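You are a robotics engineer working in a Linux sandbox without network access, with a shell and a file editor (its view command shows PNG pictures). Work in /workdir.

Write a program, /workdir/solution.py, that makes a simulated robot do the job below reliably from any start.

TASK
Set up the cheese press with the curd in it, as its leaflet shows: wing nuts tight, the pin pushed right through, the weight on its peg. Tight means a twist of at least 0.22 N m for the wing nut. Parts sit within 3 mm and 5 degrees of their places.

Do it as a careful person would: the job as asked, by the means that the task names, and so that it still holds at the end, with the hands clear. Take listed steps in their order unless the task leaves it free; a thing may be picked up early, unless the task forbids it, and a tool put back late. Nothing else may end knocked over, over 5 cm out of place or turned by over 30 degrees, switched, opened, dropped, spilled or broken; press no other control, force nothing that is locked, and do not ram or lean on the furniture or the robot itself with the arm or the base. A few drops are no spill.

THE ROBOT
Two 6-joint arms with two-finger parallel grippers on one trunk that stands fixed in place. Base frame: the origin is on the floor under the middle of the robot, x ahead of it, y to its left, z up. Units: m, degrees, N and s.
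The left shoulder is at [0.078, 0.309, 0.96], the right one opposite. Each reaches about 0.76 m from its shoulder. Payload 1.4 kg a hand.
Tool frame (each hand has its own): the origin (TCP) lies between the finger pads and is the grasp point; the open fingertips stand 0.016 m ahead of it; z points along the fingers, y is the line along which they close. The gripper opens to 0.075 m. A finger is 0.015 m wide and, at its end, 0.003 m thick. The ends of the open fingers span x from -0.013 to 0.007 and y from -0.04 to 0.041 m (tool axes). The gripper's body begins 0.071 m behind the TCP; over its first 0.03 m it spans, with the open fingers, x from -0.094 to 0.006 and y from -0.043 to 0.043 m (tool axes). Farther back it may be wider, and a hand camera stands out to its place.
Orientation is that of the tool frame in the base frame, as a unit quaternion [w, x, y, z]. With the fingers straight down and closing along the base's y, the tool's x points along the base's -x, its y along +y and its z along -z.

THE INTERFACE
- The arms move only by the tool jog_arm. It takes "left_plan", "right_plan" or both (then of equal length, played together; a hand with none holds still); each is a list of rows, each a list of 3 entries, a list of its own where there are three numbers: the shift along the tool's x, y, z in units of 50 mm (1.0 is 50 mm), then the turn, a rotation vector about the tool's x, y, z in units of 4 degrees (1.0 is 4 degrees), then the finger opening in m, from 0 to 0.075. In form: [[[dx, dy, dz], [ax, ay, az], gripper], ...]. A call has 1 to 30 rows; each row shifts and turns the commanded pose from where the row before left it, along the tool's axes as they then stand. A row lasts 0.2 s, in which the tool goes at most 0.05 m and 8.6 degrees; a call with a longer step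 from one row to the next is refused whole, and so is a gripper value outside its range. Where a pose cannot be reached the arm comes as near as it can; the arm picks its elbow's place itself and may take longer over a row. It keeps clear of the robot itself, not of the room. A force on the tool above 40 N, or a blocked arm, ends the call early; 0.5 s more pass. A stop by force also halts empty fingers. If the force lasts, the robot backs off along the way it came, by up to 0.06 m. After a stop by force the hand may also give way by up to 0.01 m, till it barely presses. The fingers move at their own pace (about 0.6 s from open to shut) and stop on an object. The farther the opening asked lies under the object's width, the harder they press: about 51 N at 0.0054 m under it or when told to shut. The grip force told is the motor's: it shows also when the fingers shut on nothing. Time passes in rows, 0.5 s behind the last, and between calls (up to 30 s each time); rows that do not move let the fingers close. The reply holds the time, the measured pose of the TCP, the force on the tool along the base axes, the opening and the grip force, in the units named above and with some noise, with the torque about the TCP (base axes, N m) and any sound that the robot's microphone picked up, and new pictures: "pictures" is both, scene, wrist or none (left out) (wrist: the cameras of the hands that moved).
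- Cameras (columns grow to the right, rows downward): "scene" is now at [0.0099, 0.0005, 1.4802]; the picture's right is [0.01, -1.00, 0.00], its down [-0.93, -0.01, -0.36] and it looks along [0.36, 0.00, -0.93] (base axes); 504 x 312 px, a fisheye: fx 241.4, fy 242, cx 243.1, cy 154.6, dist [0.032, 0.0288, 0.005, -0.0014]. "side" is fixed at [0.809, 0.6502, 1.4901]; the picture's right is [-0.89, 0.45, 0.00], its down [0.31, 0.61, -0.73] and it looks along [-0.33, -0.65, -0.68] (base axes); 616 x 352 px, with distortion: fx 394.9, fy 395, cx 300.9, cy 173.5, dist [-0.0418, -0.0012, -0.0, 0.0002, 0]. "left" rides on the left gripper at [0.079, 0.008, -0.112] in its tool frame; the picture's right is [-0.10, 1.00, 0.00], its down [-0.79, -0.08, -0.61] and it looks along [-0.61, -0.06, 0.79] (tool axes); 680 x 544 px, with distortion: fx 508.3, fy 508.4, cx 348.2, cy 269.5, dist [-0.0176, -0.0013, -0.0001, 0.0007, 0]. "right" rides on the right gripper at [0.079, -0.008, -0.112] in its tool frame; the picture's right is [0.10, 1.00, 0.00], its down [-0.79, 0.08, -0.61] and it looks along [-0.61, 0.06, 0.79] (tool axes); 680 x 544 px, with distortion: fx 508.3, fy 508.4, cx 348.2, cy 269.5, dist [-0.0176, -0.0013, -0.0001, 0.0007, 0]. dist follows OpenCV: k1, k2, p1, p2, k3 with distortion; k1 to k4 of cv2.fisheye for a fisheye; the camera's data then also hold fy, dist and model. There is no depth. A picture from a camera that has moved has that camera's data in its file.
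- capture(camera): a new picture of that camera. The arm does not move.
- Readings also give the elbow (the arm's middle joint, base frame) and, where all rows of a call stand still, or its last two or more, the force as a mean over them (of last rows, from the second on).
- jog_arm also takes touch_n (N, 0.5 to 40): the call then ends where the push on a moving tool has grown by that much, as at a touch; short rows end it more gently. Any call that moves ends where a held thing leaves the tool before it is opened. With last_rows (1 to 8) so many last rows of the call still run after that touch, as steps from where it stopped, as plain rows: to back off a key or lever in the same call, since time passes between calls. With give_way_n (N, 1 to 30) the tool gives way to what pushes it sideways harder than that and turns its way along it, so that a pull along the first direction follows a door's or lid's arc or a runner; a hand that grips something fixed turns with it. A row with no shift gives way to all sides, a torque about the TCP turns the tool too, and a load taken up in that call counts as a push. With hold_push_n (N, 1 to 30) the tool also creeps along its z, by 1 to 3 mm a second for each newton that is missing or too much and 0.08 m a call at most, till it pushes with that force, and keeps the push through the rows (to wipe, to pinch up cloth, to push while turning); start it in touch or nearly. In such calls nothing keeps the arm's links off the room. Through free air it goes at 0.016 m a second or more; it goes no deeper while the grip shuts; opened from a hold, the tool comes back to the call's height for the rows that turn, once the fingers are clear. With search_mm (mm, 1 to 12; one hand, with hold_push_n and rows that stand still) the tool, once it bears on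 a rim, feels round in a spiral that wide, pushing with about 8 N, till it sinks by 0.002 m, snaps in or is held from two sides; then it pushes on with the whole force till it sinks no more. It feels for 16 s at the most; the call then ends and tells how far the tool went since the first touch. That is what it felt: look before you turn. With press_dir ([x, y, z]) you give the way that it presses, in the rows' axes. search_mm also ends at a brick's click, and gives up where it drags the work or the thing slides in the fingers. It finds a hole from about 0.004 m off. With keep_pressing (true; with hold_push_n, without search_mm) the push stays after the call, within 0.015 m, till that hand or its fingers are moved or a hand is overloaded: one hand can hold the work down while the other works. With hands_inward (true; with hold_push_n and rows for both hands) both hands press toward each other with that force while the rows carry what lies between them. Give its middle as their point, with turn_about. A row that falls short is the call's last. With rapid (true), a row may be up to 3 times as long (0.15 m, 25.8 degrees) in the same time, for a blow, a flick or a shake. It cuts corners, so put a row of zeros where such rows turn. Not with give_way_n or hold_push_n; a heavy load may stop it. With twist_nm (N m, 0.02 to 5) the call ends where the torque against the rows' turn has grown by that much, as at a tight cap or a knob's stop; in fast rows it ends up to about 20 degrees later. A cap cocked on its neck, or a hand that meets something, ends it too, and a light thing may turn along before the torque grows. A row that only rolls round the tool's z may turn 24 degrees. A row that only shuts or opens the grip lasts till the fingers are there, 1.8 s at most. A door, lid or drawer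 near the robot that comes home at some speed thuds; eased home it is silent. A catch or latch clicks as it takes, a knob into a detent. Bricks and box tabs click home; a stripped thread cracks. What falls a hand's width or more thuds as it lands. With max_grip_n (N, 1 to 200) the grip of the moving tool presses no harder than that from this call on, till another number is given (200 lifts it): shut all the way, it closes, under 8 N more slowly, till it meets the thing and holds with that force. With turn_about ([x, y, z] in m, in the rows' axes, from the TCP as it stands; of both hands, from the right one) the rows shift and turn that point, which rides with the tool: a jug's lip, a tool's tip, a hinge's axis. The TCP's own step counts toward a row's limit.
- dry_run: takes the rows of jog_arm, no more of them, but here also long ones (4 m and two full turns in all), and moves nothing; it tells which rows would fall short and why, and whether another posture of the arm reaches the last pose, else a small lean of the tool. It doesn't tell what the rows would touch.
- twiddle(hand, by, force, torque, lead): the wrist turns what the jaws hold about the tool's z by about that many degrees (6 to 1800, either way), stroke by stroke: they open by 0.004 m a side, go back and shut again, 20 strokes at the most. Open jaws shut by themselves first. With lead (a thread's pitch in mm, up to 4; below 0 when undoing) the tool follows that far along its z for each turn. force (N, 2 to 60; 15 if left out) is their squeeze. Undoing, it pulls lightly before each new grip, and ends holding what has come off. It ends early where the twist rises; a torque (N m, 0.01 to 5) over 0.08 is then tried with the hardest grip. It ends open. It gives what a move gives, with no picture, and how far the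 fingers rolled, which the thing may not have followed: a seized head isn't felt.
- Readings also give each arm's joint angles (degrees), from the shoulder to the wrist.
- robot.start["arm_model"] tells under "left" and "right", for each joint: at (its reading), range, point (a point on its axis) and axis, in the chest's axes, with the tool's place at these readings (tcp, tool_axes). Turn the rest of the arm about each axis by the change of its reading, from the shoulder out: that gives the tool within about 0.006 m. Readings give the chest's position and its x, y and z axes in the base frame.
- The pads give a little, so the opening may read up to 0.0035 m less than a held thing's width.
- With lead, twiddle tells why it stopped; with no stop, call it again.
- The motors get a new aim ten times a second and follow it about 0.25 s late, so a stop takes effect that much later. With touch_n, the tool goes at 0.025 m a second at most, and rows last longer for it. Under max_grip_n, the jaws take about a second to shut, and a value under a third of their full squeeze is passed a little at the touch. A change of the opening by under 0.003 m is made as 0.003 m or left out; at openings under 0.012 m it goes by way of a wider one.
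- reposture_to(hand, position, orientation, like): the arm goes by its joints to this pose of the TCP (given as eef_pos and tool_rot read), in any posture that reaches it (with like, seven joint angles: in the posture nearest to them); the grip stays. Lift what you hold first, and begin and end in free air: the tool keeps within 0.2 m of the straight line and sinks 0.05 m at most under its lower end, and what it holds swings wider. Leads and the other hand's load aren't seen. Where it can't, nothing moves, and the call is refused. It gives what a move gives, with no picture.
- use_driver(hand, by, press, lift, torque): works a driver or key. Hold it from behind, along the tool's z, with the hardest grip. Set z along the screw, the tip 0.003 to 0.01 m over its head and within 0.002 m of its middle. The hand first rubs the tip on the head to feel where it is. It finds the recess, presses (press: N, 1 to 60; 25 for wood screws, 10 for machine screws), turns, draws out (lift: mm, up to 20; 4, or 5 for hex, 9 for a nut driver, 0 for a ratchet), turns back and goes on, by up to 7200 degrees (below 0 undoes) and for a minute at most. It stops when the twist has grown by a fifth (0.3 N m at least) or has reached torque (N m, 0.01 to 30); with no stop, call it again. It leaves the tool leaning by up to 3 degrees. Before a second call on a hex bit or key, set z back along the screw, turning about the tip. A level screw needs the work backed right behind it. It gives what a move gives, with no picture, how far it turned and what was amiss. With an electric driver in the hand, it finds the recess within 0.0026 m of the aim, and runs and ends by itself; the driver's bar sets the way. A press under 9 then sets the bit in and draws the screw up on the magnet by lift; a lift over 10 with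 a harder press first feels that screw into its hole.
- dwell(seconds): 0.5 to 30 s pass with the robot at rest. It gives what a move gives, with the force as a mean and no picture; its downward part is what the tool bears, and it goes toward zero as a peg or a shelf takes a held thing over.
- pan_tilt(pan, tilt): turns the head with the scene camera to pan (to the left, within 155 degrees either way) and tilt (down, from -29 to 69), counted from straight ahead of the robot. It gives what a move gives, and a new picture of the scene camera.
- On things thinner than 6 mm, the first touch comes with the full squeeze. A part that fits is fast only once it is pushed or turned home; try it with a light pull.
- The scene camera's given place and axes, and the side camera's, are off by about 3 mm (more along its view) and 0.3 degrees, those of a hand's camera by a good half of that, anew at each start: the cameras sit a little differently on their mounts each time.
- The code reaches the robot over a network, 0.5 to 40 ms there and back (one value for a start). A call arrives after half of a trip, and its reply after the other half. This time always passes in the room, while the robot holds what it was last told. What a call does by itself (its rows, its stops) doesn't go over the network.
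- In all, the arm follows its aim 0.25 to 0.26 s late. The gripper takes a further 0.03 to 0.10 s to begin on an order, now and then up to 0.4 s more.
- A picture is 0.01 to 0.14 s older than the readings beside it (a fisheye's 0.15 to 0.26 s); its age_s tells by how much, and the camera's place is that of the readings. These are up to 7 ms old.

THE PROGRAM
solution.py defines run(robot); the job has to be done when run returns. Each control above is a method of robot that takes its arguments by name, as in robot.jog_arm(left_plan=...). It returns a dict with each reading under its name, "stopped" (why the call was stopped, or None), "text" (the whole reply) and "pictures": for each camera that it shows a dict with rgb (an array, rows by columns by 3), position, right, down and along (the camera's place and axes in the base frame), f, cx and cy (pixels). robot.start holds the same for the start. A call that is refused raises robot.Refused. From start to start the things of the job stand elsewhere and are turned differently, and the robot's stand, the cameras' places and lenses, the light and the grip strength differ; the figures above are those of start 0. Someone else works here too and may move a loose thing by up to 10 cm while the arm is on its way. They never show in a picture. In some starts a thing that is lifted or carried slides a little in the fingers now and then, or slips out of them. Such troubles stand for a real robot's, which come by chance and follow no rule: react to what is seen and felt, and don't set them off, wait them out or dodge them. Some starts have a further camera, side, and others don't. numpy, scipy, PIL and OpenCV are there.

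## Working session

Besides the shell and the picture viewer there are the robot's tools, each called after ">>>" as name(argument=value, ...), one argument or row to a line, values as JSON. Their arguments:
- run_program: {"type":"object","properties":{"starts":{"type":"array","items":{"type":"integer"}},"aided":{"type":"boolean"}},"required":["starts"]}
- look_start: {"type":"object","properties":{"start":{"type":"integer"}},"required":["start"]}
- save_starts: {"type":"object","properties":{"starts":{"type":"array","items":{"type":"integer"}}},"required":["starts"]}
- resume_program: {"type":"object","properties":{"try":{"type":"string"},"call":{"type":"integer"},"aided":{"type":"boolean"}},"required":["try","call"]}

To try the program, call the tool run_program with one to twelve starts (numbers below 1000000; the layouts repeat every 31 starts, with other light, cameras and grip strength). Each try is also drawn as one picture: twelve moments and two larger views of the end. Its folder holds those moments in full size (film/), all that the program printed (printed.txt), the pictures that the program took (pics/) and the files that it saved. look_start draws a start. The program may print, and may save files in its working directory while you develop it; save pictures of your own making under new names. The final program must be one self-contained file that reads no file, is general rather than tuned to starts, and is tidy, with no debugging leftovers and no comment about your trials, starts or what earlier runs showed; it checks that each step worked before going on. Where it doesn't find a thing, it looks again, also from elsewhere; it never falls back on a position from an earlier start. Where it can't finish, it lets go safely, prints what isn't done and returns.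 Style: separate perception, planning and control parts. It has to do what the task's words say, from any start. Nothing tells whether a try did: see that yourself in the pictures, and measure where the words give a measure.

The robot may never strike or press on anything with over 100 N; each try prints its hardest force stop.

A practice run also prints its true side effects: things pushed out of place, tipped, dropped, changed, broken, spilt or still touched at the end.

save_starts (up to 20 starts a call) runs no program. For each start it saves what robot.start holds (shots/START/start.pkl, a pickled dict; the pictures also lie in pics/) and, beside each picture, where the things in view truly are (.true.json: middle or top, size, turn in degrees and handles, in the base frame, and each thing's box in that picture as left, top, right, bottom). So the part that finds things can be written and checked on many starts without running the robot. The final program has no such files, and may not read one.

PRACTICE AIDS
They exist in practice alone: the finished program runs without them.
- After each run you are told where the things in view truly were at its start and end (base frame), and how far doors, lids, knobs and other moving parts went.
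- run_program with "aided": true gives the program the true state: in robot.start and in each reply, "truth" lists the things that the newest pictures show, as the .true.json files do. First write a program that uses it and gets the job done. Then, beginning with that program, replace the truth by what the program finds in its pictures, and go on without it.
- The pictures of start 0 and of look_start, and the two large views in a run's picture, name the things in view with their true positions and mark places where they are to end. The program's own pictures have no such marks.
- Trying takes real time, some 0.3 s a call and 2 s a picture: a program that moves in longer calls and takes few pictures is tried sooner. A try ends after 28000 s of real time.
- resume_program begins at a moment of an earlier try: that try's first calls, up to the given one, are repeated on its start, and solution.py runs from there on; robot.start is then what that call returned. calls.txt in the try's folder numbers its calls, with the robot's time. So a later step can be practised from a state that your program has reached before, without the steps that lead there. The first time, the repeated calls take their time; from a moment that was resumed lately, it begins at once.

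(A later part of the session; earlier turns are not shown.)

```bash
cd /workdir && cat > tmp/e.py <<'EOF'
import sys; sys.path.insert(0,'/workdir/dev')
from ed import *
cut('26', '    def catch(self', '    def group(', '''    def catch(self, thing, views, seen=None):
        """Fits a thing that may be well off its guess, and tells its fit; a far leap has to fit clearly better."""
        def fit_from(start, reaches):
            errors.set(start)
            self.follow(views, [thing], seen, reaches)
            tried.extend([start, errors.values()])
            matches, leap = matches_of(views, group, self.things, 3), norm(off_by(errors.values(), tried[0]))
            return support(matches) - leap * (0.008 + 0.5 / (extent(matches) + 1)), support(matches), leap, tried[-1]

        def off_by(values, others):
            return (values - others)[..., :6] / spread

        hands = {frame.parent for frame in (thing, *(view.camera for view in views))}
        errors = Errors([thing.error] + [views[-1].postures[hand].error for hand in HANDS if hand in hands])
        group, spread, tried = self.group(thing), thing.error.spread, []
        score, fit, leap, best = fit_from(errors.values(), (8, 4, 3))
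        thing.error.spread = 4 * spread
        for count, enough in enumerate(np.linspace(0.66 if thing.kind == "base" else 0.75, 0.53, 9)):
            if fit < enough:
                errors.set(best)
                thing.error.value = thing.error.value + 2 * spread * self.rng.normal(size=6) * (count % 3 > 0)
                for start in leaps(matches_of(views, group, self.things, 50), errors, self.rng, score - 0.08):
                    if norm(off_by(np.array(tried), start)).min() > 0.7 and (found := fit_from(start, (6, 3)))[0] > score + 0.03:
                        score, fit, leap, best = found
        errors.set(best)
        thing.error.spread = spread
        if leap > 2:
            thing.recentre()
        self.follow(views, [thing], seen, [3])
        return self.fit(thing, views)

''')
cut('20', 'def set_values', 'class Frame', '''class Errors:
    """Several errors as one vector."""

    def __init__(self, errors):
        self.slots = {error: slice(6 * count, 6 * count + 6) for count, error in enumerate(errors)}

    def values(self):
        return np.concatenate([error.value for error in self.slots])

    def spreads(self):
        return np.concatenate([error.spread for error in self.slots])

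    def set(self, values):
        for error, slot in self.slots.items():
            error.value = values[slot]


''')
sub('20', 'enumerate(errors)}', 'enumerate(dict.fromkeys(errors))}')
cut('22', '    def twists(self):', '    def pull(', '''    def twists(self, errors):
        """The twists that the errors give the thing against the camera."""
        twists = np.zeros((6, 6 * len(errors.slots)))
        for sign, frame in ((1, self.thing), (-1, self.view.camera)):
            for error, lever in frame.levers(self.view.postures):
                if error in errors.slots:
                    twists[:, errors.slots[error]] += sign * lever
        return twists

''')
cut('22', 'def leaps(', 'def matches_of', '')
cut('22', 'def adjust(', None, '''def adjust(views, seen, free, things=(), reaches=(8, 4, 3)):
    """Changes the free errors till the edges of the seen things lie on those in the views."""
    errors = Errors(free)
    stiffness = errors.spreads() ** -2
    for reach in reaches:
        matches, values, step = matches_of(views, seen, things, reach), errors.values(), np.zeros(len(stiffness))
        twists = [match.twists(errors) for match in matches]
        for width in np.geomspace(reach / 2, max(0.8, reach / 5), 6):
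            normal, drive = np.diag(stiffness), -stiffness * values
            for match, twist in zip(matches, twists):
                target, sure = match.pull(match.rows @ (twist @ step), width)
                weights = match.weights * sure * min(1, 80 / match.weights.sum()) / max(1, width / 2) ** 2
                weighted = match.weighted(weights) if width < 1.3 else match.rows.T * weights
                normal += twist.T @ (weighted @ match.rows) @ twist
                drive += twist.T @ (weighted @ target)
            step = np.linalg.solve(normal, drive)
        errors.set(values + step)


def leaps(matches, errors, rng, least):
    """Up to two values of the errors that bring the edges onto others farther off, with at least this support."""
    if not matches:
        return []
    rows = [(match.rows @ match.twists(errors) * errors.spreads()).astype(np.float32) for match in matches]
    steps = rng.normal(size=(80, len(errors.values()))) * rng.uniform(0.17, 0.75, (80, 1))
    for width in np.geomspace(rng.uniform(6, 20), 1.5, 7).tolist():
        normal, drive = np.eye(steps.shape[1]), 0
        for match, own in zip(matches, rows):
            target, sure = match.pull(steps @ own.T, width)
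            weighted = own.T * (match.weights * sure / max(1, width / 2) ** 2).astype(np.float32)[:, None]
            normal, drive = normal + weighted @ own, drive + weighted @ target[..., None].astype(np.float32)
        steps = np.linalg.solve(normal, drive)[..., 0]
    fits = sum(match.supported(steps @ own.T) for match, own in zip(matches, rows)) / (extent(matches) + 8)
    steps = steps[np.argsort(0.04 * norm(steps) - fits)[:np.sum(fits > least)]]
    return errors.values() + np.vstack([steps[:1], steps[norm(steps - steps[:1]) > 0.3][:1]]) * errors.spreads()
''')
sub('00', 'import collections\n', '')
EOF
python tmp/e.py && grep -n "= adjust(\|return adjust" src/*.py; ./build.sh dev/harness.py dev/x_run.py && export OMP_NUM_THREADS=1 OPENBLAS_NUM_THREADS=1; (python tmp/m3.py 050_start34 25 050_start39 31 050_start46 21 140 050_start47 26 42:base 460:base 050_start31 204 38 50 050_start58 111 113; python tmp/m6.py 2 110 > tmp/o2.txt) & python tmp/m6.py 1 130 > tmp/o1.txt; wait; grep -v "start39/v[12][0-9][0-9].pkl base" tmp/o[12].txt -h
```

```text
050_start34 25 dish 0.24 -> 0.55 moved [-5.53 -0.38 -7.3 ] [ 0.09  7.5  -1.64] cpu 0.3
050_start39 31 dish 0.29 -> 0.58 moved [1.7  1.18 2.46] [-5.19  2.81  0.9 ] cpu 0.2
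050_start46 21 dish 0.33 -> 0.63 moved [-1.14 -0.75 -6.1 ] [-0.7  10.6   0.34] cpu 0.2
050_start46 140 pillar 0.44 -> 0.73 moved [-21.89   0.71  -1.37] [ 1.23 20.2   1.04] cpu 0.1
050_start47 26 dish 0.37 -> 0.60 moved [-2.32  1.45 -4.27] [-5.07 -6.72 -1.27] cpu 0.2
050_start47 42 base 0.49 -> 0.63 moved [-1.95  2.89 -0.68] [-0.22 -0.09 -0.18] cpu 0.4
050_start47 460 base 0.49 -> 0.49 moved [-0.03  0.12 -0.08] [-0.05  0.06 -0.03] cpu 4.2
050_start31 204 pillar 0.60 -> 0.77 moved [  0.04  -0.11 -11.95] [-0.04  0.   -0.02] cpu 0.5
050_start31 38 mould 0.40 -> 0.54 moved [ 3.58 -2.2  -0.44] [-0.47 -0.19 -0.  ] cpu 1.1
050_start31 50 mould 0.31 -> 0.58 moved [15.98 -8.48 -3.65] [-1.63 -1.95 -0.04] cpu 0.7
050_start58 111 pillar 0.41 -> 0.68 moved [ 5.71 -0.43 -1.91] [ 0.5  -4.57  0.25] cpu 0.1
050_start58 113 pillar 0.42 -> 0.66 moved [ 8.71 -1.52  2.61] [-0.49 -3.14  0.22] cpu 0.1
JUMP 050_start46/v140.pkl pillar 0.44 -> 0.73 27.1
JUMP 050_start35/v024.pkl base 0.38 -> 0.51 12.5
JUMP 050_start46/v126.pkl pillar 0.41 -> 0.72 4.7
JUMP 050_start34/v025.pkl dish 0.24 -> 0.55 10.4
JUMP 050_start35/v017.pkl base 0.31 -> 0.55 15.2
JUMP 050_start39/v010.pkl base 0.43 -> 0.64 13.6
JUMP 050_start35/v011.pkl base 0.34 -> 0.55 15.7
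JUMP 050_start47/v218.pkl nut 0.22 -> 0.62 4.3
JUMP 050_start31/v043.pkl mould 0.41 -> 0.62 3.4
JUMP 050_start31/v063.pkl mould 0.37 -> 0.49 4.0
JUMP 050_start47/v263.pkl nut 0.15 -> 0.65 4.5
JUMP 050_start33/v030.pkl base 0.30 -> 0.43 12.4
JUMP 050_start39/v099.pkl pillar 0.68 -> 0.68 3.4
JUMP 050_start58/v004.pkl base 0.42 -> 0.46 5.0
JUMP 050_start31/v031.pkl mould 0.33 -> 0.62 23.0
base 37 [0.6, 1.25, 0.86, 1.0, 1.28]
bridge 3 [0.77, 0.19, 1.0, 1.0, 0.55]
bridgeH 3 [0.81, 0.2, 1.0, 1.0, 0.35]
curd 3 [0.77, 0.24, 1.0, 1.0, 0.32]
curdH 1 [0.54, 0.87, 1.0, 1.0, 1.56]
dish 2 [0.74, 0.25, 1.0, 1.0, 0.39]
dishH 2 [0.57, 0.35, 1.0, 1.0, 0.72]
follower 5 [0.7, 0.48, 1.0, 1.0, 0.71]
lever 2 [0.85, 0.19, 1.0, 0.5, 0.38]
leverH 2 [0.76, 0.18, 0.5, 1.0, 0.29]
mould 8 [0.55, 0.55, 1.0, 1.0, 0.69]
mouldH 4 [0.55, 0.35, 0.75, 1.0, 0.41]
nut 23 [0.65, 0.75, 1.0, 1.0, 0.9]
nutH 4 [0.58, 0.57, 1.0, 1.0, 1.33]
pillar 14 [0.74, 0.3, 0.93, 0.86, 0.53]
pillarH 12 [0.67, 0.4, 0.92, 1.0, 0.61]
plunger 1 [0.63, 0.3, 1.0, 1.0, 0.36]
weight 2 [0.8, 0.32, 1.0, 1.0, 0.55]
weightH 2 [0.74, 0.05, 1.0, 1.0, 0.11]
JUMP 050_start47/v093.pkl pillar 0.14 -> 0.79 8.8
JUMP 050_start35/v008.pkl base 0.41 -> 0.61 14.4
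JUMP 050_start35/v024.pkl base 0.38 -> 0.51 12.5
JUMP 050_start47/v454.pkl pin 0.52 -> 0.57 4.4
JUMP 050_start47/v465.pkl lever 0.63 -> 0.82 12.2
JUMP 050_start46/v021.pkl dish 0.33 -> 0.64 7.1
JUMP 050_start31/v141.pkl pillar 0.49 -> 0.78 5.5
JUMP 050_start31/v063.pkl mould 0.37 -> 0.49 4.0
JUMP 050_start33/v025.pkl base 0.38 -> 0.64 5.5
base 36 [0.67, 0.96, 0.81, 0.81, 1.65]
bridge 3 [0.75, 0.22, 1.0, 1.0, 0.42]
bridgeH 3 [0.78, 0.25, 0.67, 0.67, 1.87]
curdH 2 [0.57, 0.48, 1.0, 1.0, 0.63]
dish 8 [0.63, 0.49, 0.88, 1.0, 0.64]
dishH 2 [0.65, 0.2, 1.0, 1.0, 0.23]
follower 1 [0.75, 0.21, 1.0, 1.0, 0.4]
followerH 1 [0.68, 0.1, 1.0, 1.0, 0.09]
lever 3 [0.78, 0.54, 0.33, 1.0, 0.94]
mould 3 [0.66, 0.71, 1.0, 1.0, 0.87]
mouldH 5 [0.57, 0.37, 1.0, 1.0, 0.62]
nut 11 [0.66, 0.76, 1.0, 1.0, 0.82]
nutH 3 [0.57, 0.93, 1.0, 1.0, 1.22]
pillar 17 [0.77, 0.33, 1.0, 0.94, 0.52]
pillarH 8 [0.66, 0.55, 0.62, 0.88, 0.61]
pinH 1 [0.57, 0.8, 1.0, 1.0, 0.61]
plunger 1 [0.63, 0.29, 1.0, 1.0, 0.45]
weight 1 [0.75, 0.17, 1.0, 1.0, 0.17]
weightH 1 [0.69, 0.21, 1.0, 1.0, 0.38]
```

```bash
cd /workdir && cat > tmp/e.py <<'EOF'
import sys; sys.path.insert(0,'/workdir/dev')
from ed import *
sub('26', 'np.linspace(0.66 if thing.kind == "base" else 0.75, 0.53, 9)', 'np.linspace(0.68 if thing.kind == "base" else 0.76, 0.52, 14)')
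sub('80', 'if scene.fit(doubted, views) < GOOD_FIT and scene.catch(doubted, views, things) < least:', 'if scene.catch(doubted, views, things) < least:')
sub('24', 'GOOD_FIT = 0.6\n', '')
EOF
python tmp/e.py; ./build.sh dev/harness.py dev/x_run.py && export OMP_NUM_THREADS=1 OPENBLAS_NUM_THREADS=1; python tmp/m3.py 050_start47 93 454 465 218 263 460:base 050_start35 8:base 24:base 050_start31 141 050_start58 4:base 050_start33 30:base 050_start39 99
```

```text
050_start47 93 pillar 0.14 -> 0.79 moved [ 6.01  2.42 -1.57] [1.61 2.35 0.41] cpu 0.4
050_start47 454 pin 0.52 -> 0.57 moved [-0.08  2.99  1.28] [ 4.55  0.32 -0.53] cpu 1.0
050_start47 465 lever 0.63 -> 0.82 moved [12.2   0.5   0.51] [-1.13 -0.01 -0.04] cpu 0.6
050_start47 218 nut 0.22 -> 0.62 moved [-0.13 -0.57 -4.21] [  0.    -0.38 -17.46] cpu 1.4
050_start47 263 nut 0.15 -> 0.65 moved [-0.06  0.92 -4.24] [-1.74 -1.62 -6.03] cpu 1.4
050_start47 460 base 0.49 -> 0.66 moved [13.69 -1.2  -4.41] [-1.35  0.48  0.2 ] cpu 6.0
050_start35 8 base 0.41 -> 0.61 moved [  9.95 -11.73   0.07] [-0.07  0.02  0.19] cpu 0.7
050_start35 24 base 0.38 -> 0.51 moved [  6.7  -11.43   0.21] [-0.04  0.04 -1.52] cpu 1.8
050_start31 141 pillar 0.49 -> 0.78 moved [ 3.64 -3.19  1.54] [ 0.66  0.91 -0.51] cpu 0.3
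050_start58 4 base 0.42 -> 0.46 moved [-1.35  4.8  -0.  ] [-0.  -0.   1.5] cpu 1.8
050_start33 30 base 0.30 -> 0.43 moved [10.97  6.33  0.13] [ 0.01  0.   -3.92] cpu 2.7
050_start39 99 pillar 0.68 -> 0.68 moved [-2.73  0.16 -1.45] [ 0.15  1.23 -0.01] cpu 0.1
```

View /workdir/tmp/a.png

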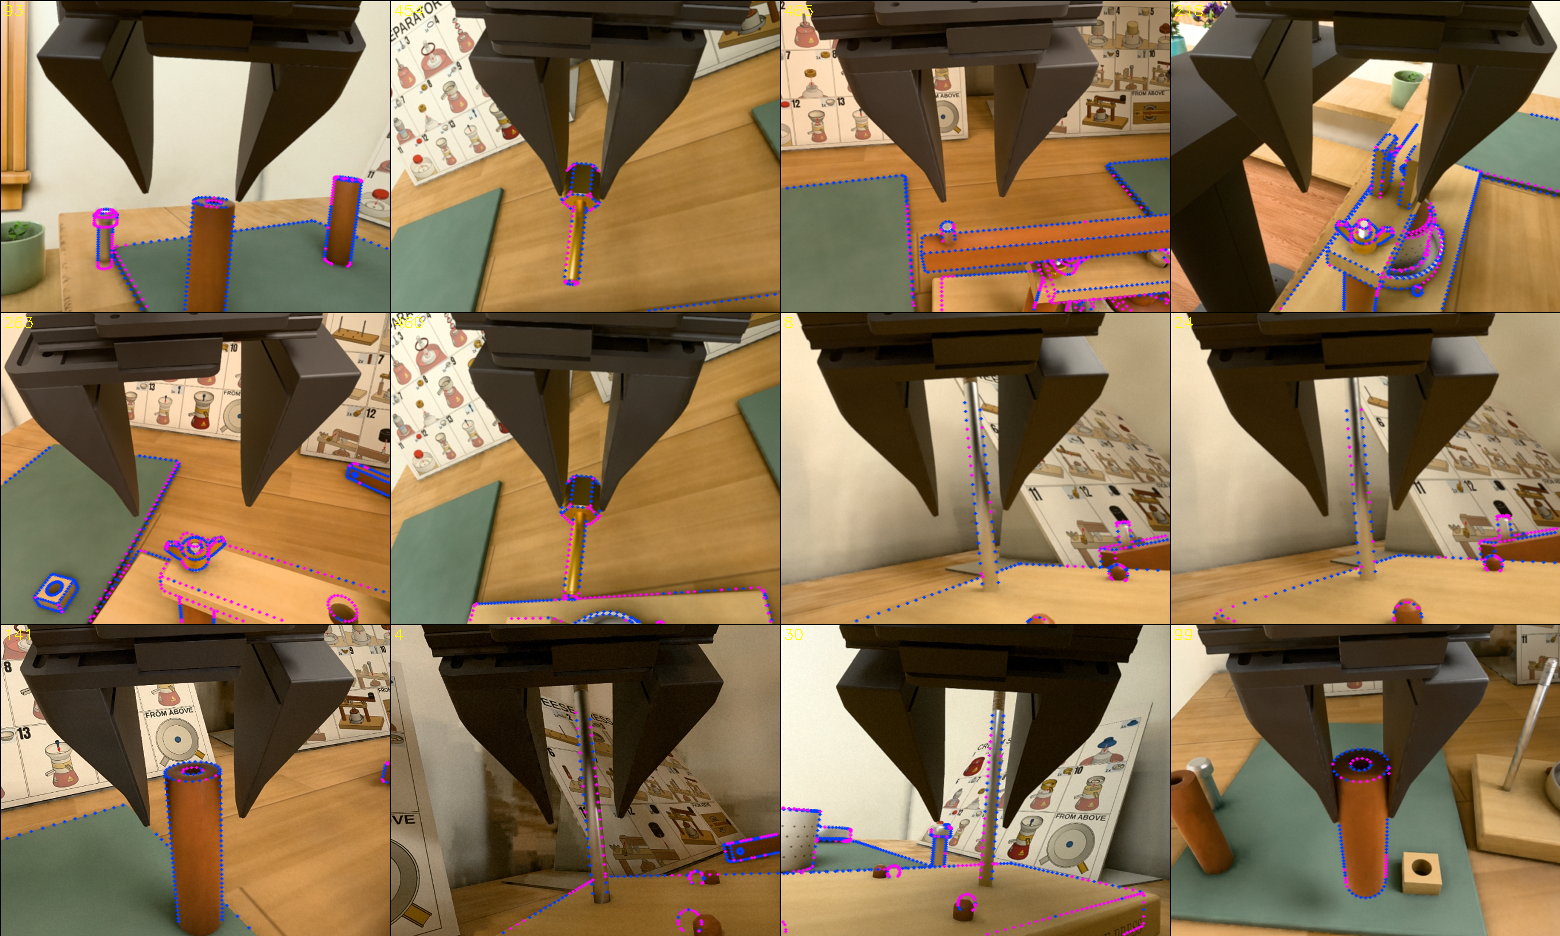

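```bash
cd /workdir && df -h . | tail -1 && du -sh runs && cat > tmp/e.py <<'EOF'
import sys; sys.path.insert(0,'/workdir/dev')
from ed import *
sub('dev/harness.py', "    _S['n'] += 1; dump((self, views, [thing], seen, ())", "    if (len(views) > 1 or seen and thing.kind == 'base') and r > 0.5 and norm(thing.middle(views[-1].postures) - before) < 0.0015: return r\n    _S['n'] += 1; dump((self, views, [thing], seen, ())")
EOF
python tmp/e.py; ./build.sh dev/harness.py dev/x_run.py; timeout 570 tmp/two.sh dev/dry.py | cut -c1-130
```

```text
/dev/vda        252G  5.2G   77G   7% /
3.5G	runs
, line 2677, in leave
    if not self.scene.confirm(docking.thing, [self.rig.look(hand) for hand in docking.eyes]):
           ~~~~~~~~~~~~~~~~~~^^^^^^^^^^^^^^^^^^^^^^^^^^^^^^^^^^^^^^^^^^^^^^^^^^^^^^^^^^^^^^^
  File "solution.py", line 3057, in g
    r = f(self, *a, **k); s = show(self, r, *a, **k)
  File "solution.py", line 1411, in confirm
    shown = extent(matches_of(views, [thing], self.things, 3))
                   ~~~~~~~~~~^^^^^^^^^^^^^^^^^^^^^^^^^^^^^^^^
  File "solution.py", line 893, in matches_of
    matches = [Match(view, thing, things, reach) for view in views for thing in seen]
               ~~~~~^^^^^^^^^^^^^^^^^^^^^^^^^^^^
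  File "solution.py", line 851, in __init__
    self.points, pixels, normals, self.weights, out = view.edges_of(thing, things)
                                                      ^^^^^^^^^^^^^
AttributeError: 'V' object has no attribute 'edges_of'

--- 0: t 76 cpu 3 done 0
plan dish left pinch 3 cost 10.8 tilt 36 -> stage
, line 2677, in leave
    if not self.scene.confirm(docking.thing, [self.rig.look(hand) for hand in docking.eyes]):
           ~~~~~~~~~~~~~~~~~~^^^^^^^^^^^^^^^^^^^^^^^^^^^^^^^^^^^^^^^^^^^^^^^^^^^^^^^^^^^^^^^
  File "solution.py", line 3057, in g
    r = f(self, *a, **k); s = show(self, r, *a, **k)
  File "solution.py", line 1411, in confirm
    shown = extent(matches_of(views, [thing], self.things, 3))
                   ~~~~~~~~~~^^^^^^^^^^^^^^^^^^^^^^^^^^^^^^^^
  File "solution.py", line 893, in matches_of
    matches = [Match(view, thing, things, reach) for view in views for thing in seen]
               ~~~~~^^^^^^^^^^^^^^^^^^^^^^^^^^^^
  File "solution.py", line 851, in __init__
    self.points, pixels, normals, self.weights, out = view.edges_of(thing, things)
                                                      ^^^^^^^^^^^^^
AttributeError: 'V' object has no attribute 'edges_of'

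--- 1: t 138 cpu 9 done 0
, line 2677, in leave
    if not self.scene.confirm(docking.thing, [self.rig.look(hand) for hand in docking.eyes]):
           ~~~~~~~~~~~~~~~~~~^^^^^^^^^^^^^^^^^^^^^^^^^^^^^^^^^^^^^^^^^^^^^^^^^^^^^^^^^^^^^^^
  File "solution.py", line 3057, in g
    r = f(self, *a, **k); s = show(self, r, *a, **k)
  File "solution.py", line 1411, in confirm
    shown = extent(matches_of(views, [thing], self.things, 3))
                   ~~~~~~~~~~^^^^^^^^^^^^^^^^^^^^^^^^^^^^^^^^
  File "solution.py", line 893, in matches_of
    matches = [Match(view, thing, things, reach) for view in views for thing in seen]
               ~~~~~^^^^^^^^^^^^^^^^^^^^^^^^^^^^
  File "solution.py", line 851, in __init__
    self.points, pixels, normals, self.weights, out = view.edges_of(thing, things)
                                                      ^^^^^^^^^^^^^
AttributeError: 'V' object has no attribute 'edges_of'

--- 2: t 71 cpu 3 done 0
plan dish left pinch 3 cost 9.4 tilt 29 -> stage
, line 2677, in leave
    if not self.scene.confirm(docking.thing, [self.rig.look(hand) for hand in docking.eyes]):
           ~~~~~~~~~~~~~~~~~~^^^^^^^^^^^^^^^^^^^^^^^^^^^^^^^^^^^^^^^^^^^^^^^^^^^^^^^^^^^^^^^
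  File "solution.py", line 3057, in g
    r = f(self, *a, **k); s = show(self, r, *a, **k)
  File "solution.py", line 1411, in confirm
    shown = extent(matches_of(views, [thing], self.things, 3))
                   ~~~~~~~~~~^^^^^^^^^^^^^^^^^^^^^^^^^^^^^^^^
  File "solution.py", line 893, in matches_of
    matches = [Match(view, thing, things, reach) for view in views for thing in seen]
               ~~~~~^^^^^^^^^^^^^^^^^^^^^^^^^^^^
  File "solution.py", line 851, in __init__
    self.points, pixels, normals, self.weights, out = view.edges_of(thing, things)
                                                      ^^^^^^^^^^^^^
AttributeError: 'V' object has no attribute 'edges_of'

--- 3: t 137 cpu 18 done 0
, line 2677, in leave
    if not self.scene.confirm(docking.thing, [self.rig.look(hand) for hand in docking.eyes]):
           ~~~~~~~~~~~~~~~~~~^^^^^^^^^^^^^^^^^^^^^^^^^^^^^^^^^^^^^^^^^^^^^^^^^^^^^^^^^^^^^^^
  File "solution.py", line 3057, in g
    r = f(self, *a, **k); s = show(self, r, *a, **k)
  File "solution.py", line 1411, in confirm
    shown = extent(matches_of(views, [thing], self.things, 3))
                   ~~~~~~~~~~^^^^^^^^^^^^^^^^^^^^^^^^^^^^^^^^
  File "solution.py", line 893, in matches_of
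    matches = [Match(view, thing, things, reach) for view in views for thing in seen]
               ~~~~~^^^^^^^^^^^^^^^^^^^^^^^^^^^^
  File "solution.py", line 851, in __init__
    self.points, pixels, normals, self.weights, out = view.edges_of(thing, things)
                                                      ^^^^^^^^^^^^^
AttributeError: 'V' object has no attribute 'edges_of'

--- 4: t 131 cpu 16 done 0
plan dish left pinch 3 cost 9.8 tilt 19 -> stage
, line 2677, in leave
    if not self.scene.confirm(docking.thing, [self.rig.look(hand) for hand in docking.eyes]):
           ~~~~~~~~~~~~~~~~~~^^^^^^^^^^^^^^^^^^^^^^^^^^^^^^^^^^^^^^^^^^^^^^^^^^^^^^^^^^^^^^^
  File "solution.py", line 3057, in g
    r = f(self, *a, **k); s = show(self, r, *a, **k)
  File "solution.py", line 1411, in confirm
    shown = extent(matches_of(views, [thing], self.things, 3))
                   ~~~~~~~~~~^^^^^^^^^^^^^^^^^^^^^^^^^^^^^^^^
  File "solution.py", line 893, in matches_of
    matches = [Match(view, thing, things, reach) for view in views for thing in seen]
               ~~~~~^^^^^^^^^^^^^^^^^^^^^^^^^^^^
  File "solution.py", line 851, in __init__
    self.points, pixels, normals, self.weights, out = view.edges_of(thing, things)
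                                                      ^^^^^^^^^^^^^
AttributeError: 'V' object has no attribute 'edges_of'

--- 5: t 103 cpu 6 done 0
plan dish left pinch 3 cost 9.4 tilt 26 -> stage
, line 2677, in leave
    if not self.scene.confirm(docking.thing, [self.rig.look(hand) for hand in docking.eyes]):
           ~~~~~~~~~~~~~~~~~~^^^^^^^^^^^^^^^^^^^^^^^^^^^^^^^^^^^^^^^^^^^^^^^^^^^^^^^^^^^^^^^
  File "solution.py", line 3057, in g
    r = f(self, *a, **k); s = show(self, r, *a, **k)
  File "solution.py", line 1411, in confirm
    shown = extent(matches_of(views, [thing], self.things, 3))
                   ~~~~~~~~~~^^^^^^^^^^^^^^^^^^^^^^^^^^^^^^^^
  File "solution.py", line 893, in matches_of
    matches = [Match(view, thing, things, reach) for view in views for thing in seen]
               ~~~~~^^^^^^^^^^^^^^^^^^^^^^^^^^^^
  File "solution.py", line 851, in __init__
    self.points, pixels, normals, self.weights, out = view.edges_of(thing, things)
                                                      ^^^^^^^^^^^^^
AttributeError: 'V' object has no attribute 'edges_of'

--- 6: t 136 cpu 17 done 0
, line 2677, in leave
    if not self.scene.confirm(docking.thing, [self.rig.look(hand) for hand in docking.eyes]):
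           ~~~~~~~~~~~~~~~~~~^^^^^^^^^^^^^^^^^^^^^^^^^^^^^^^^^^^^^^^^^^^^^^^^^^^^^^^^^^^^^^^
  File "solution.py", line 3057, in g
    r = f(self, *a, **k); s = show(self, r, *a, **k)
  File "solution.py", line 1411, in confirm
    shown = extent(matches_of(views, [thing], self.things, 3))
                   ~~~~~~~~~~^^^^^^^^^^^^^^^^^^^^^^^^^^^^^^^^
  File "solution.py", line 893, in matches_of
    matches = [Match(view, thing, things, reach) for view in views for thing in seen]
               ~~~~~^^^^^^^^^^^^^^^^^^^^^^^^^^^^
  File "solution.py", line 851, in __init__
    self.points, pixels, normals, self.weights, out = view.edges_of(thing, things)
                                                      ^^^^^^^^^^^^^
AttributeError: 'V' object has no attribute 'edges_of'

--- 7: t 75 cpu 9 done 0
plan dish left pinch 3 cost 9.9 tilt 18 -> stage
, line 2677, in leave
    if not self.scene.confirm(docking.thing, [self.rig.look(hand) for hand in docking.eyes]):
           ~~~~~~~~~~~~~~~~~~^^^^^^^^^^^^^^^^^^^^^^^^^^^^^^^^^^^^^^^^^^^^^^^^^^^^^^^^^^^^^^^
  File "solution.py", line 3057, in g
    r = f(self, *a, **k); s = show(self, r, *a, **k)
  File "solution.py", line 1411, in confirm
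    shown = extent(matches_of(views, [thing], self.things, 3))
                   ~~~~~~~~~~^^^^^^^^^^^^^^^^^^^^^^^^^^^^^^^^
  File "solution.py", line 893, in matches_of
    matches = [Match(view, thing, things, reach) for view in views for thing in seen]
               ~~~~~^^^^^^^^^^^^^^^^^^^^^^^^^^^^
  File "solution.py", line 851, in __init__
    self.points, pixels, normals, self.weights, out = view.edges_of(thing, things)
                                                      ^^^^^^^^^^^^^
AttributeError: 'V' object has no attribute 'edges_of'

--- 8: t 120 cpu 12 done 0
plan dish left pinch 2 cost 14.1 tilt 21 -> stage
, line 2677, in leave
    if not self.scene.confirm(docking.thing, [self.rig.look(hand) for hand in docking.eyes]):
           ~~~~~~~~~~~~~~~~~~^^^^^^^^^^^^^^^^^^^^^^^^^^^^^^^^^^^^^^^^^^^^^^^^^^^^^^^^^^^^^^^
  File "solution.py", line 3057, in g
    r = f(self, *a, **k); s = show(self, r, *a, **k)
  File "solution.py", line 1411, in confirm
    shown = extent(matches_of(views, [thing], self.things, 3))
                   ~~~~~~~~~~^^^^^^^^^^^^^^^^^^^^^^^^^^^^^^^^
  File "solution.py", line 893, in matches_of
    matches = [Match(view, thing, things, reach) for view in views for thing in seen]
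               ~~~~~^^^^^^^^^^^^^^^^^^^^^^^^^^^^
  File "solution.py", line 851, in __init__
    self.points, pixels, normals, self.weights, out = view.edges_of(thing, things)
                                                      ^^^^^^^^^^^^^
AttributeError: 'V' object has no attribute 'edges_of'

--- 9: t 138 cpu 15 done 0
plan dish left pinch 3 cost 9.1 tilt 19 -> stage
, line 2677, in leave
    if not self.scene.confirm(docking.thing, [self.rig.look(hand) for hand in docking.eyes]):
           ~~~~~~~~~~~~~~~~~~^^^^^^^^^^^^^^^^^^^^^^^^^^^^^^^^^^^^^^^^^^^^^^^^^^^^^^^^^^^^^^^
  File "solution.py", line 3057, in g
    r = f(self, *a, **k); s = show(self, r, *a, **k)
  File "solution.py", line 1411, in confirm
    shown = extent(matches_of(views, [thing], self.things, 3))
                   ~~~~~~~~~~^^^^^^^^^^^^^^^^^^^^^^^^^^^^^^^^
  File "solution.py", line 893, in matches_of
    matches = [Match(view, thing, things, reach) for view in views for thing in seen]
               ~~~~~^^^^^^^^^^^^^^^^^^^^^^^^^^^^
  File "solution.py", line 851, in __init__
    self.points, pixels, normals, self.weights, out = view.edges_of(thing, things)
                                                      ^^^^^^^^^^^^^
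AttributeError: 'V' object has no attribute 'edges_of'

--- 11: t 100 cpu 8 done 0
, line 2677, in leave
    if not self.scene.confirm(docking.thing, [self.rig.look(hand) for hand in docking.eyes]):
           ~~~~~~~~~~~~~~~~~~^^^^^^^^^^^^^^^^^^^^^^^^^^^^^^^^^^^^^^^^^^^^^^^^^^^^^^^^^^^^^^^
  File "solution.py", line 3057, in g
    r = f(self, *a, **k); s = show(self, r, *a, **k)
  File "solution.py", line 1411, in confirm
    shown = extent(matches_of(views, [thing], self.things, 3))
                   ~~~~~~~~~~^^^^^^^^^^^^^^^^^^^^^^^^^^^^^^^^
  File "solution.py", line 893, in matches_of
    matches = [Match(view, thing, things, reach) for view in views for thing in seen]
               ~~~~~^^^^^^^^^^^^^^^^^^^^^^^^^^^^
  File "solution.py", line 851, in __init__
    self.points, pixels, normals, self.weights, out = view.edges_of(thing, things)
                                                      ^^^^^^^^^^^^^
AttributeError: 'V' object has no attribute 'edges_of'

--- 12: t 152 cpu 14 done 0
plan dish left pinch 2 cost 9.4 tilt 21 -> stage
, line 2677, in leave
    if not self.scene.confirm(docking.thing, [self.rig.look(hand) for hand in docking.eyes]):
           ~~~~~~~~~~~~~~~~~~^^^^^^^^^^^^^^^^^^^^^^^^^^^^^^^^^^^^^^^^^^^^^^^^^^^^^^^^^^^^^^^
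  File "solution.py", line 3057, in g
    r = f(self, *a, **k); s = show(self, r, *a, **k)
  File "solution.py", line 1411, in confirm
    shown = extent(matches_of(views, [thing], self.things, 3))
                   ~~~~~~~~~~^^^^^^^^^^^^^^^^^^^^^^^^^^^^^^^^
  File "solution.py", line 893, in matches_of
    matches = [Match(view, thing, things, reach) for view in views for thing in seen]
               ~~~~~^^^^^^^^^^^^^^^^^^^^^^^^^^^^
  File "solution.py", line 851, in __init__
    self.points, pixels, normals, self.weights, out = view.edges_of(thing, things)
                                                      ^^^^^^^^^^^^^
AttributeError: 'V' object has no attribute 'edges_of'

--- 14: t 101 cpu 10 done 0
, line 2677, in leave
    if not self.scene.confirm(docking.thing, [self.rig.look(hand) for hand in docking.eyes]):
           ~~~~~~~~~~~~~~~~~~^^^^^^^^^^^^^^^^^^^^^^^^^^^^^^^^^^^^^^^^^^^^^^^^^^^^^^^^^^^^^^^
  File "solution.py", line 3057, in g
    r = f(self, *a, **k); s = show(self, r, *a, **k)
  File "solution.py", line 1411, in confirm
    shown = extent(matches_of(views, [thing], self.things, 3))
                   ~~~~~~~~~~^^^^^^^^^^^^^^^^^^^^^^^^^^^^^^^^
  File "solution.py", line 893, in matches_of
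    matches = [Match(view, thing, things, reach) for view in views for thing in seen]
               ~~~~~^^^^^^^^^^^^^^^^^^^^^^^^^^^^
  File "solution.py", line 851, in __init__
    self.points, pixels, normals, self.weights, out = view.edges_of(thing, things)
                                                      ^^^^^^^^^^^^^
AttributeError: 'V' object has no attribute 'edges_of'

--- 15: t 73 cpu 4 done 0
plan dish left pinch 1 cost 9.6 tilt 15 -> stage
, line 2677, in leave
    if not self.scene.confirm(docking.thing, [self.rig.look(hand) for hand in docking.eyes]):
           ~~~~~~~~~~~~~~~~~~^^^^^^^^^^^^^^^^^^^^^^^^^^^^^^^^^^^^^^^^^^^^^^^^^^^^^^^^^^^^^^^
  File "solution.py", line 3057, in g
    r = f(self, *a, **k); s = show(self, r, *a, **k)
  File "solution.py", line 1411, in confirm
    shown = extent(matches_of(views, [thing], self.things, 3))
                   ~~~~~~~~~~^^^^^^^^^^^^^^^^^^^^^^^^^^^^^^^^
  File "solution.py", line 893, in matches_of
    matches = [Match(view, thing, things, reach) for view in views for thing in seen]
               ~~~~~^^^^^^^^^^^^^^^^^^^^^^^^^^^^
  File "solution.py", line 851, in __init__
    self.points, pixels, normals, self.weights, out = view.edges_of(thing, things)
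                                                      ^^^^^^^^^^^^^
AttributeError: 'V' object has no attribute 'edges_of'

--- 16: t 104 cpu 6 done 0
plan dish left pinch 0 cost 10.0 tilt 0 -> stage
, line 2677, in leave
    if not self.scene.confirm(docking.thing, [self.rig.look(hand) for hand in docking.eyes]):
           ~~~~~~~~~~~~~~~~~~^^^^^^^^^^^^^^^^^^^^^^^^^^^^^^^^^^^^^^^^^^^^^^^^^^^^^^^^^^^^^^^
  File "solution.py", line 3057, in g
    r = f(self, *a, **k); s = show(self, r, *a, **k)
  File "solution.py", line 1411, in confirm
    shown = extent(matches_of(views, [thing], self.things, 3))
                   ~~~~~~~~~~^^^^^^^^^^^^^^^^^^^^^^^^^^^^^^^^
  File "solution.py", line 893, in matches_of
    matches = [Match(view, thing, things, reach) for view in views for thing in seen]
               ~~~~~^^^^^^^^^^^^^^^^^^^^^^^^^^^^
  File "solution.py", line 851, in __init__
    self.points, pixels, normals, self.weights, out = view.edges_of(thing, things)
                                                      ^^^^^^^^^^^^^
AttributeError: 'V' object has no attribute 'edges_of'

--- 18: t 128 cpu 11 done 0
, line 2677, in leave
    if not self.scene.confirm(docking.thing, [self.rig.look(hand) for hand in docking.eyes]):
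           ~~~~~~~~~~~~~~~~~~^^^^^^^^^^^^^^^^^^^^^^^^^^^^^^^^^^^^^^^^^^^^^^^^^^^^^^^^^^^^^^^
  File "solution.py", line 3057, in g
    r = f(self, *a, **k); s = show(self, r, *a, **k)
  File "solution.py", line 1411, in confirm
    shown = extent(matches_of(views, [thing], self.things, 3))
                   ~~~~~~~~~~^^^^^^^^^^^^^^^^^^^^^^^^^^^^^^^^
  File "solution.py", line 893, in matches_of
    matches = [Match(view, thing, things, reach) for view in views for thing in seen]
               ~~~~~^^^^^^^^^^^^^^^^^^^^^^^^^^^^
  File "solution.py", line 851, in __init__
    self.points, pixels, normals, self.weights, out = view.edges_of(thing, things)
                                                      ^^^^^^^^^^^^^
AttributeError: 'V' object has no attribute 'edges_of'

--- 19: t 119 cpu 16 done 0
, line 2677, in leave
    if not self.scene.confirm(docking.thing, [self.rig.look(hand) for hand in docking.eyes]):
           ~~~~~~~~~~~~~~~~~~^^^^^^^^^^^^^^^^^^^^^^^^^^^^^^^^^^^^^^^^^^^^^^^^^^^^^^^^^^^^^^^
  File "solution.py", line 3057, in g
    r = f(self, *a, **k); s = show(self, r, *a, **k)
  File "solution.py", line 1411, in confirm
    shown = extent(matches_of(views, [thing], self.things, 3))
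                   ~~~~~~~~~~^^^^^^^^^^^^^^^^^^^^^^^^^^^^^^^^
  File "solution.py", line 893, in matches_of
    matches = [Match(view, thing, things, reach) for view in views for thing in seen]
               ~~~~~^^^^^^^^^^^^^^^^^^^^^^^^^^^^
  File "solution.py", line 851, in __init__
    self.points, pixels, normals, self.weights, out = view.edges_of(thing, things)
                                                      ^^^^^^^^^^^^^
AttributeError: 'V' object has no attribute 'edges_of'

--- 20: t 67 cpu 3 done 0
, line 2677, in leave
    if not self.scene.confirm(docking.thing, [self.rig.look(hand) for hand in docking.eyes]):
           ~~~~~~~~~~~~~~~~~~^^^^^^^^^^^^^^^^^^^^^^^^^^^^^^^^^^^^^^^^^^^^^^^^^^^^^^^^^^^^^^^
  File "solution.py", line 3057, in g
    r = f(self, *a, **k); s = show(self, r, *a, **k)
  File "solution.py", line 1411, in confirm
    shown = extent(matches_of(views, [thing], self.things, 3))
                   ~~~~~~~~~~^^^^^^^^^^^^^^^^^^^^^^^^^^^^^^^^
  File "solution.py", line 893, in matches_of
    matches = [Match(view, thing, things, reach) for view in views for thing in seen]
               ~~~~~^^^^^^^^^^^^^^^^^^^^^^^^^^^^
  File "solution.py", line 851, in __init__
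    self.points, pixels, normals, self.weights, out = view.edges_of(thing, things)
                                                      ^^^^^^^^^^^^^
AttributeError: 'V' object has no attribute 'edges_of'

--- 21: t 68 cpu 3 done 0
, line 2677, in leave
    if not self.scene.confirm(docking.thing, [self.rig.look(hand) for hand in docking.eyes]):
           ~~~~~~~~~~~~~~~~~~^^^^^^^^^^^^^^^^^^^^^^^^^^^^^^^^^^^^^^^^^^^^^^^^^^^^^^^^^^^^^^^
  File "solution.py", line 3057, in g
    r = f(self, *a, **k); s = show(self, r, *a, **k)
  File "solution.py", line 1411, in confirm
    shown = extent(matches_of(views, [thing], self.things, 3))
                   ~~~~~~~~~~^^^^^^^^^^^^^^^^^^^^^^^^^^^^^^^^
  File "solution.py", line 893, in matches_of
    matches = [Match(view, thing, things, reach) for view in views for thing in seen]
               ~~~~~^^^^^^^^^^^^^^^^^^^^^^^^^^^^
  File "solution.py", line 851, in __init__
    self.points, pixels, normals, self.weights, out = view.edges_of(thing, things)
                                                      ^^^^^^^^^^^^^
AttributeError: 'V' object has no attribute 'edges_of'

--- 26: t 70 cpu 4 done 0
, line 2677, in leave
    if not self.scene.confirm(docking.thing, [self.rig.look(hand) for hand in docking.eyes]):
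           ~~~~~~~~~~~~~~~~~~^^^^^^^^^^^^^^^^^^^^^^^^^^^^^^^^^^^^^^^^^^^^^^^^^^^^^^^^^^^^^^^
  File "solution.py", line 3057, in g
    r = f(self, *a, **k); s = show(self, r, *a, **k)
  File "solution.py", line 1411, in confirm
    shown = extent(matches_of(views, [thing], self.things, 3))
                   ~~~~~~~~~~^^^^^^^^^^^^^^^^^^^^^^^^^^^^^^^^
  File "solution.py", line 893, in matches_of
    matches = [Match(view, thing, things, reach) for view in views for thing in seen]
               ~~~~~^^^^^^^^^^^^^^^^^^^^^^^^^^^^
  File "solution.py", line 851, in __init__
    self.points, pixels, normals, self.weights, out = view.edges_of(thing, things)
                                                      ^^^^^^^^^^^^^
AttributeError: 'V' object has no attribute 'edges_of'

--- 27: t 126 cpu 11 done 0
, line 2677, in leave
    if not self.scene.confirm(docking.thing, [self.rig.look(hand) for hand in docking.eyes]):
           ~~~~~~~~~~~~~~~~~~^^^^^^^^^^^^^^^^^^^^^^^^^^^^^^^^^^^^^^^^^^^^^^^^^^^^^^^^^^^^^^^
  File "solution.py", line 3057, in g
    r = f(self, *a, **k); s = show(self, r, *a, **k)
  File "solution.py", line 1411, in confirm
    shown = extent(matches_of(views, [thing], self.things, 3))
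                   ~~~~~~~~~~^^^^^^^^^^^^^^^^^^^^^^^^^^^^^^^^
  File "solution.py", line 893, in matches_of
    matches = [Match(view, thing, things, reach) for view in views for thing in seen]
               ~~~~~^^^^^^^^^^^^^^^^^^^^^^^^^^^^
  File "solution.py", line 851, in __init__
    self.points, pixels, normals, self.weights, out = view.edges_of(thing, things)
                                                      ^^^^^^^^^^^^^
AttributeError: 'V' object has no attribute 'edges_of'

--- 28: t 93 cpu 7 done 0
plan dish left pinch 3 cost 10.5 tilt 36 -> stage
, line 2677, in leave
    if not self.scene.confirm(docking.thing, [self.rig.look(hand) for hand in docking.eyes]):
           ~~~~~~~~~~~~~~~~~~^^^^^^^^^^^^^^^^^^^^^^^^^^^^^^^^^^^^^^^^^^^^^^^^^^^^^^^^^^^^^^^
  File "solution.py", line 3057, in g
    r = f(self, *a, **k); s = show(self, r, *a, **k)
  File "solution.py", line 1411, in confirm
    shown = extent(matches_of(views, [thing], self.things, 3))
                   ~~~~~~~~~~^^^^^^^^^^^^^^^^^^^^^^^^^^^^^^^^
  File "solution.py", line 893, in matches_of
    matches = [Match(view, thing, things, reach) for view in views for thing in seen]
               ~~~~~^^^^^^^^^^^^^^^^^^^^^^^^^^^^
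  File "solution.py", line 851, in __init__
    self.points, pixels, normals, self.weights, out = view.edges_of(thing, things)
                                                      ^^^^^^^^^^^^^
AttributeError: 'V' object has no attribute 'edges_of'

--- 29: t 251 cpu 22 done 0
, line 2677, in leave
    if not self.scene.confirm(docking.thing, [self.rig.look(hand) for hand in docking.eyes]):
           ~~~~~~~~~~~~~~~~~~^^^^^^^^^^^^^^^^^^^^^^^^^^^^^^^^^^^^^^^^^^^^^^^^^^^^^^^^^^^^^^^
  File "solution.py", line 3057, in g
    r = f(self, *a, **k); s = show(self, r, *a, **k)
  File "solution.py", line 1411, in confirm
    shown = extent(matches_of(views, [thing], self.things, 3))
                   ~~~~~~~~~~^^^^^^^^^^^^^^^^^^^^^^^^^^^^^^^^
  File "solution.py", line 893, in matches_of
    matches = [Match(view, thing, things, reach) for view in views for thing in seen]
               ~~~~~^^^^^^^^^^^^^^^^^^^^^^^^^^^^
  File "solution.py", line 851, in __init__
    self.points, pixels, normals, self.weights, out = view.edges_of(thing, things)
                                                      ^^^^^^^^^^^^^
AttributeError: 'V' object has no attribute 'edges_of'

--- 30: t 106 cpu 7 done 0
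```

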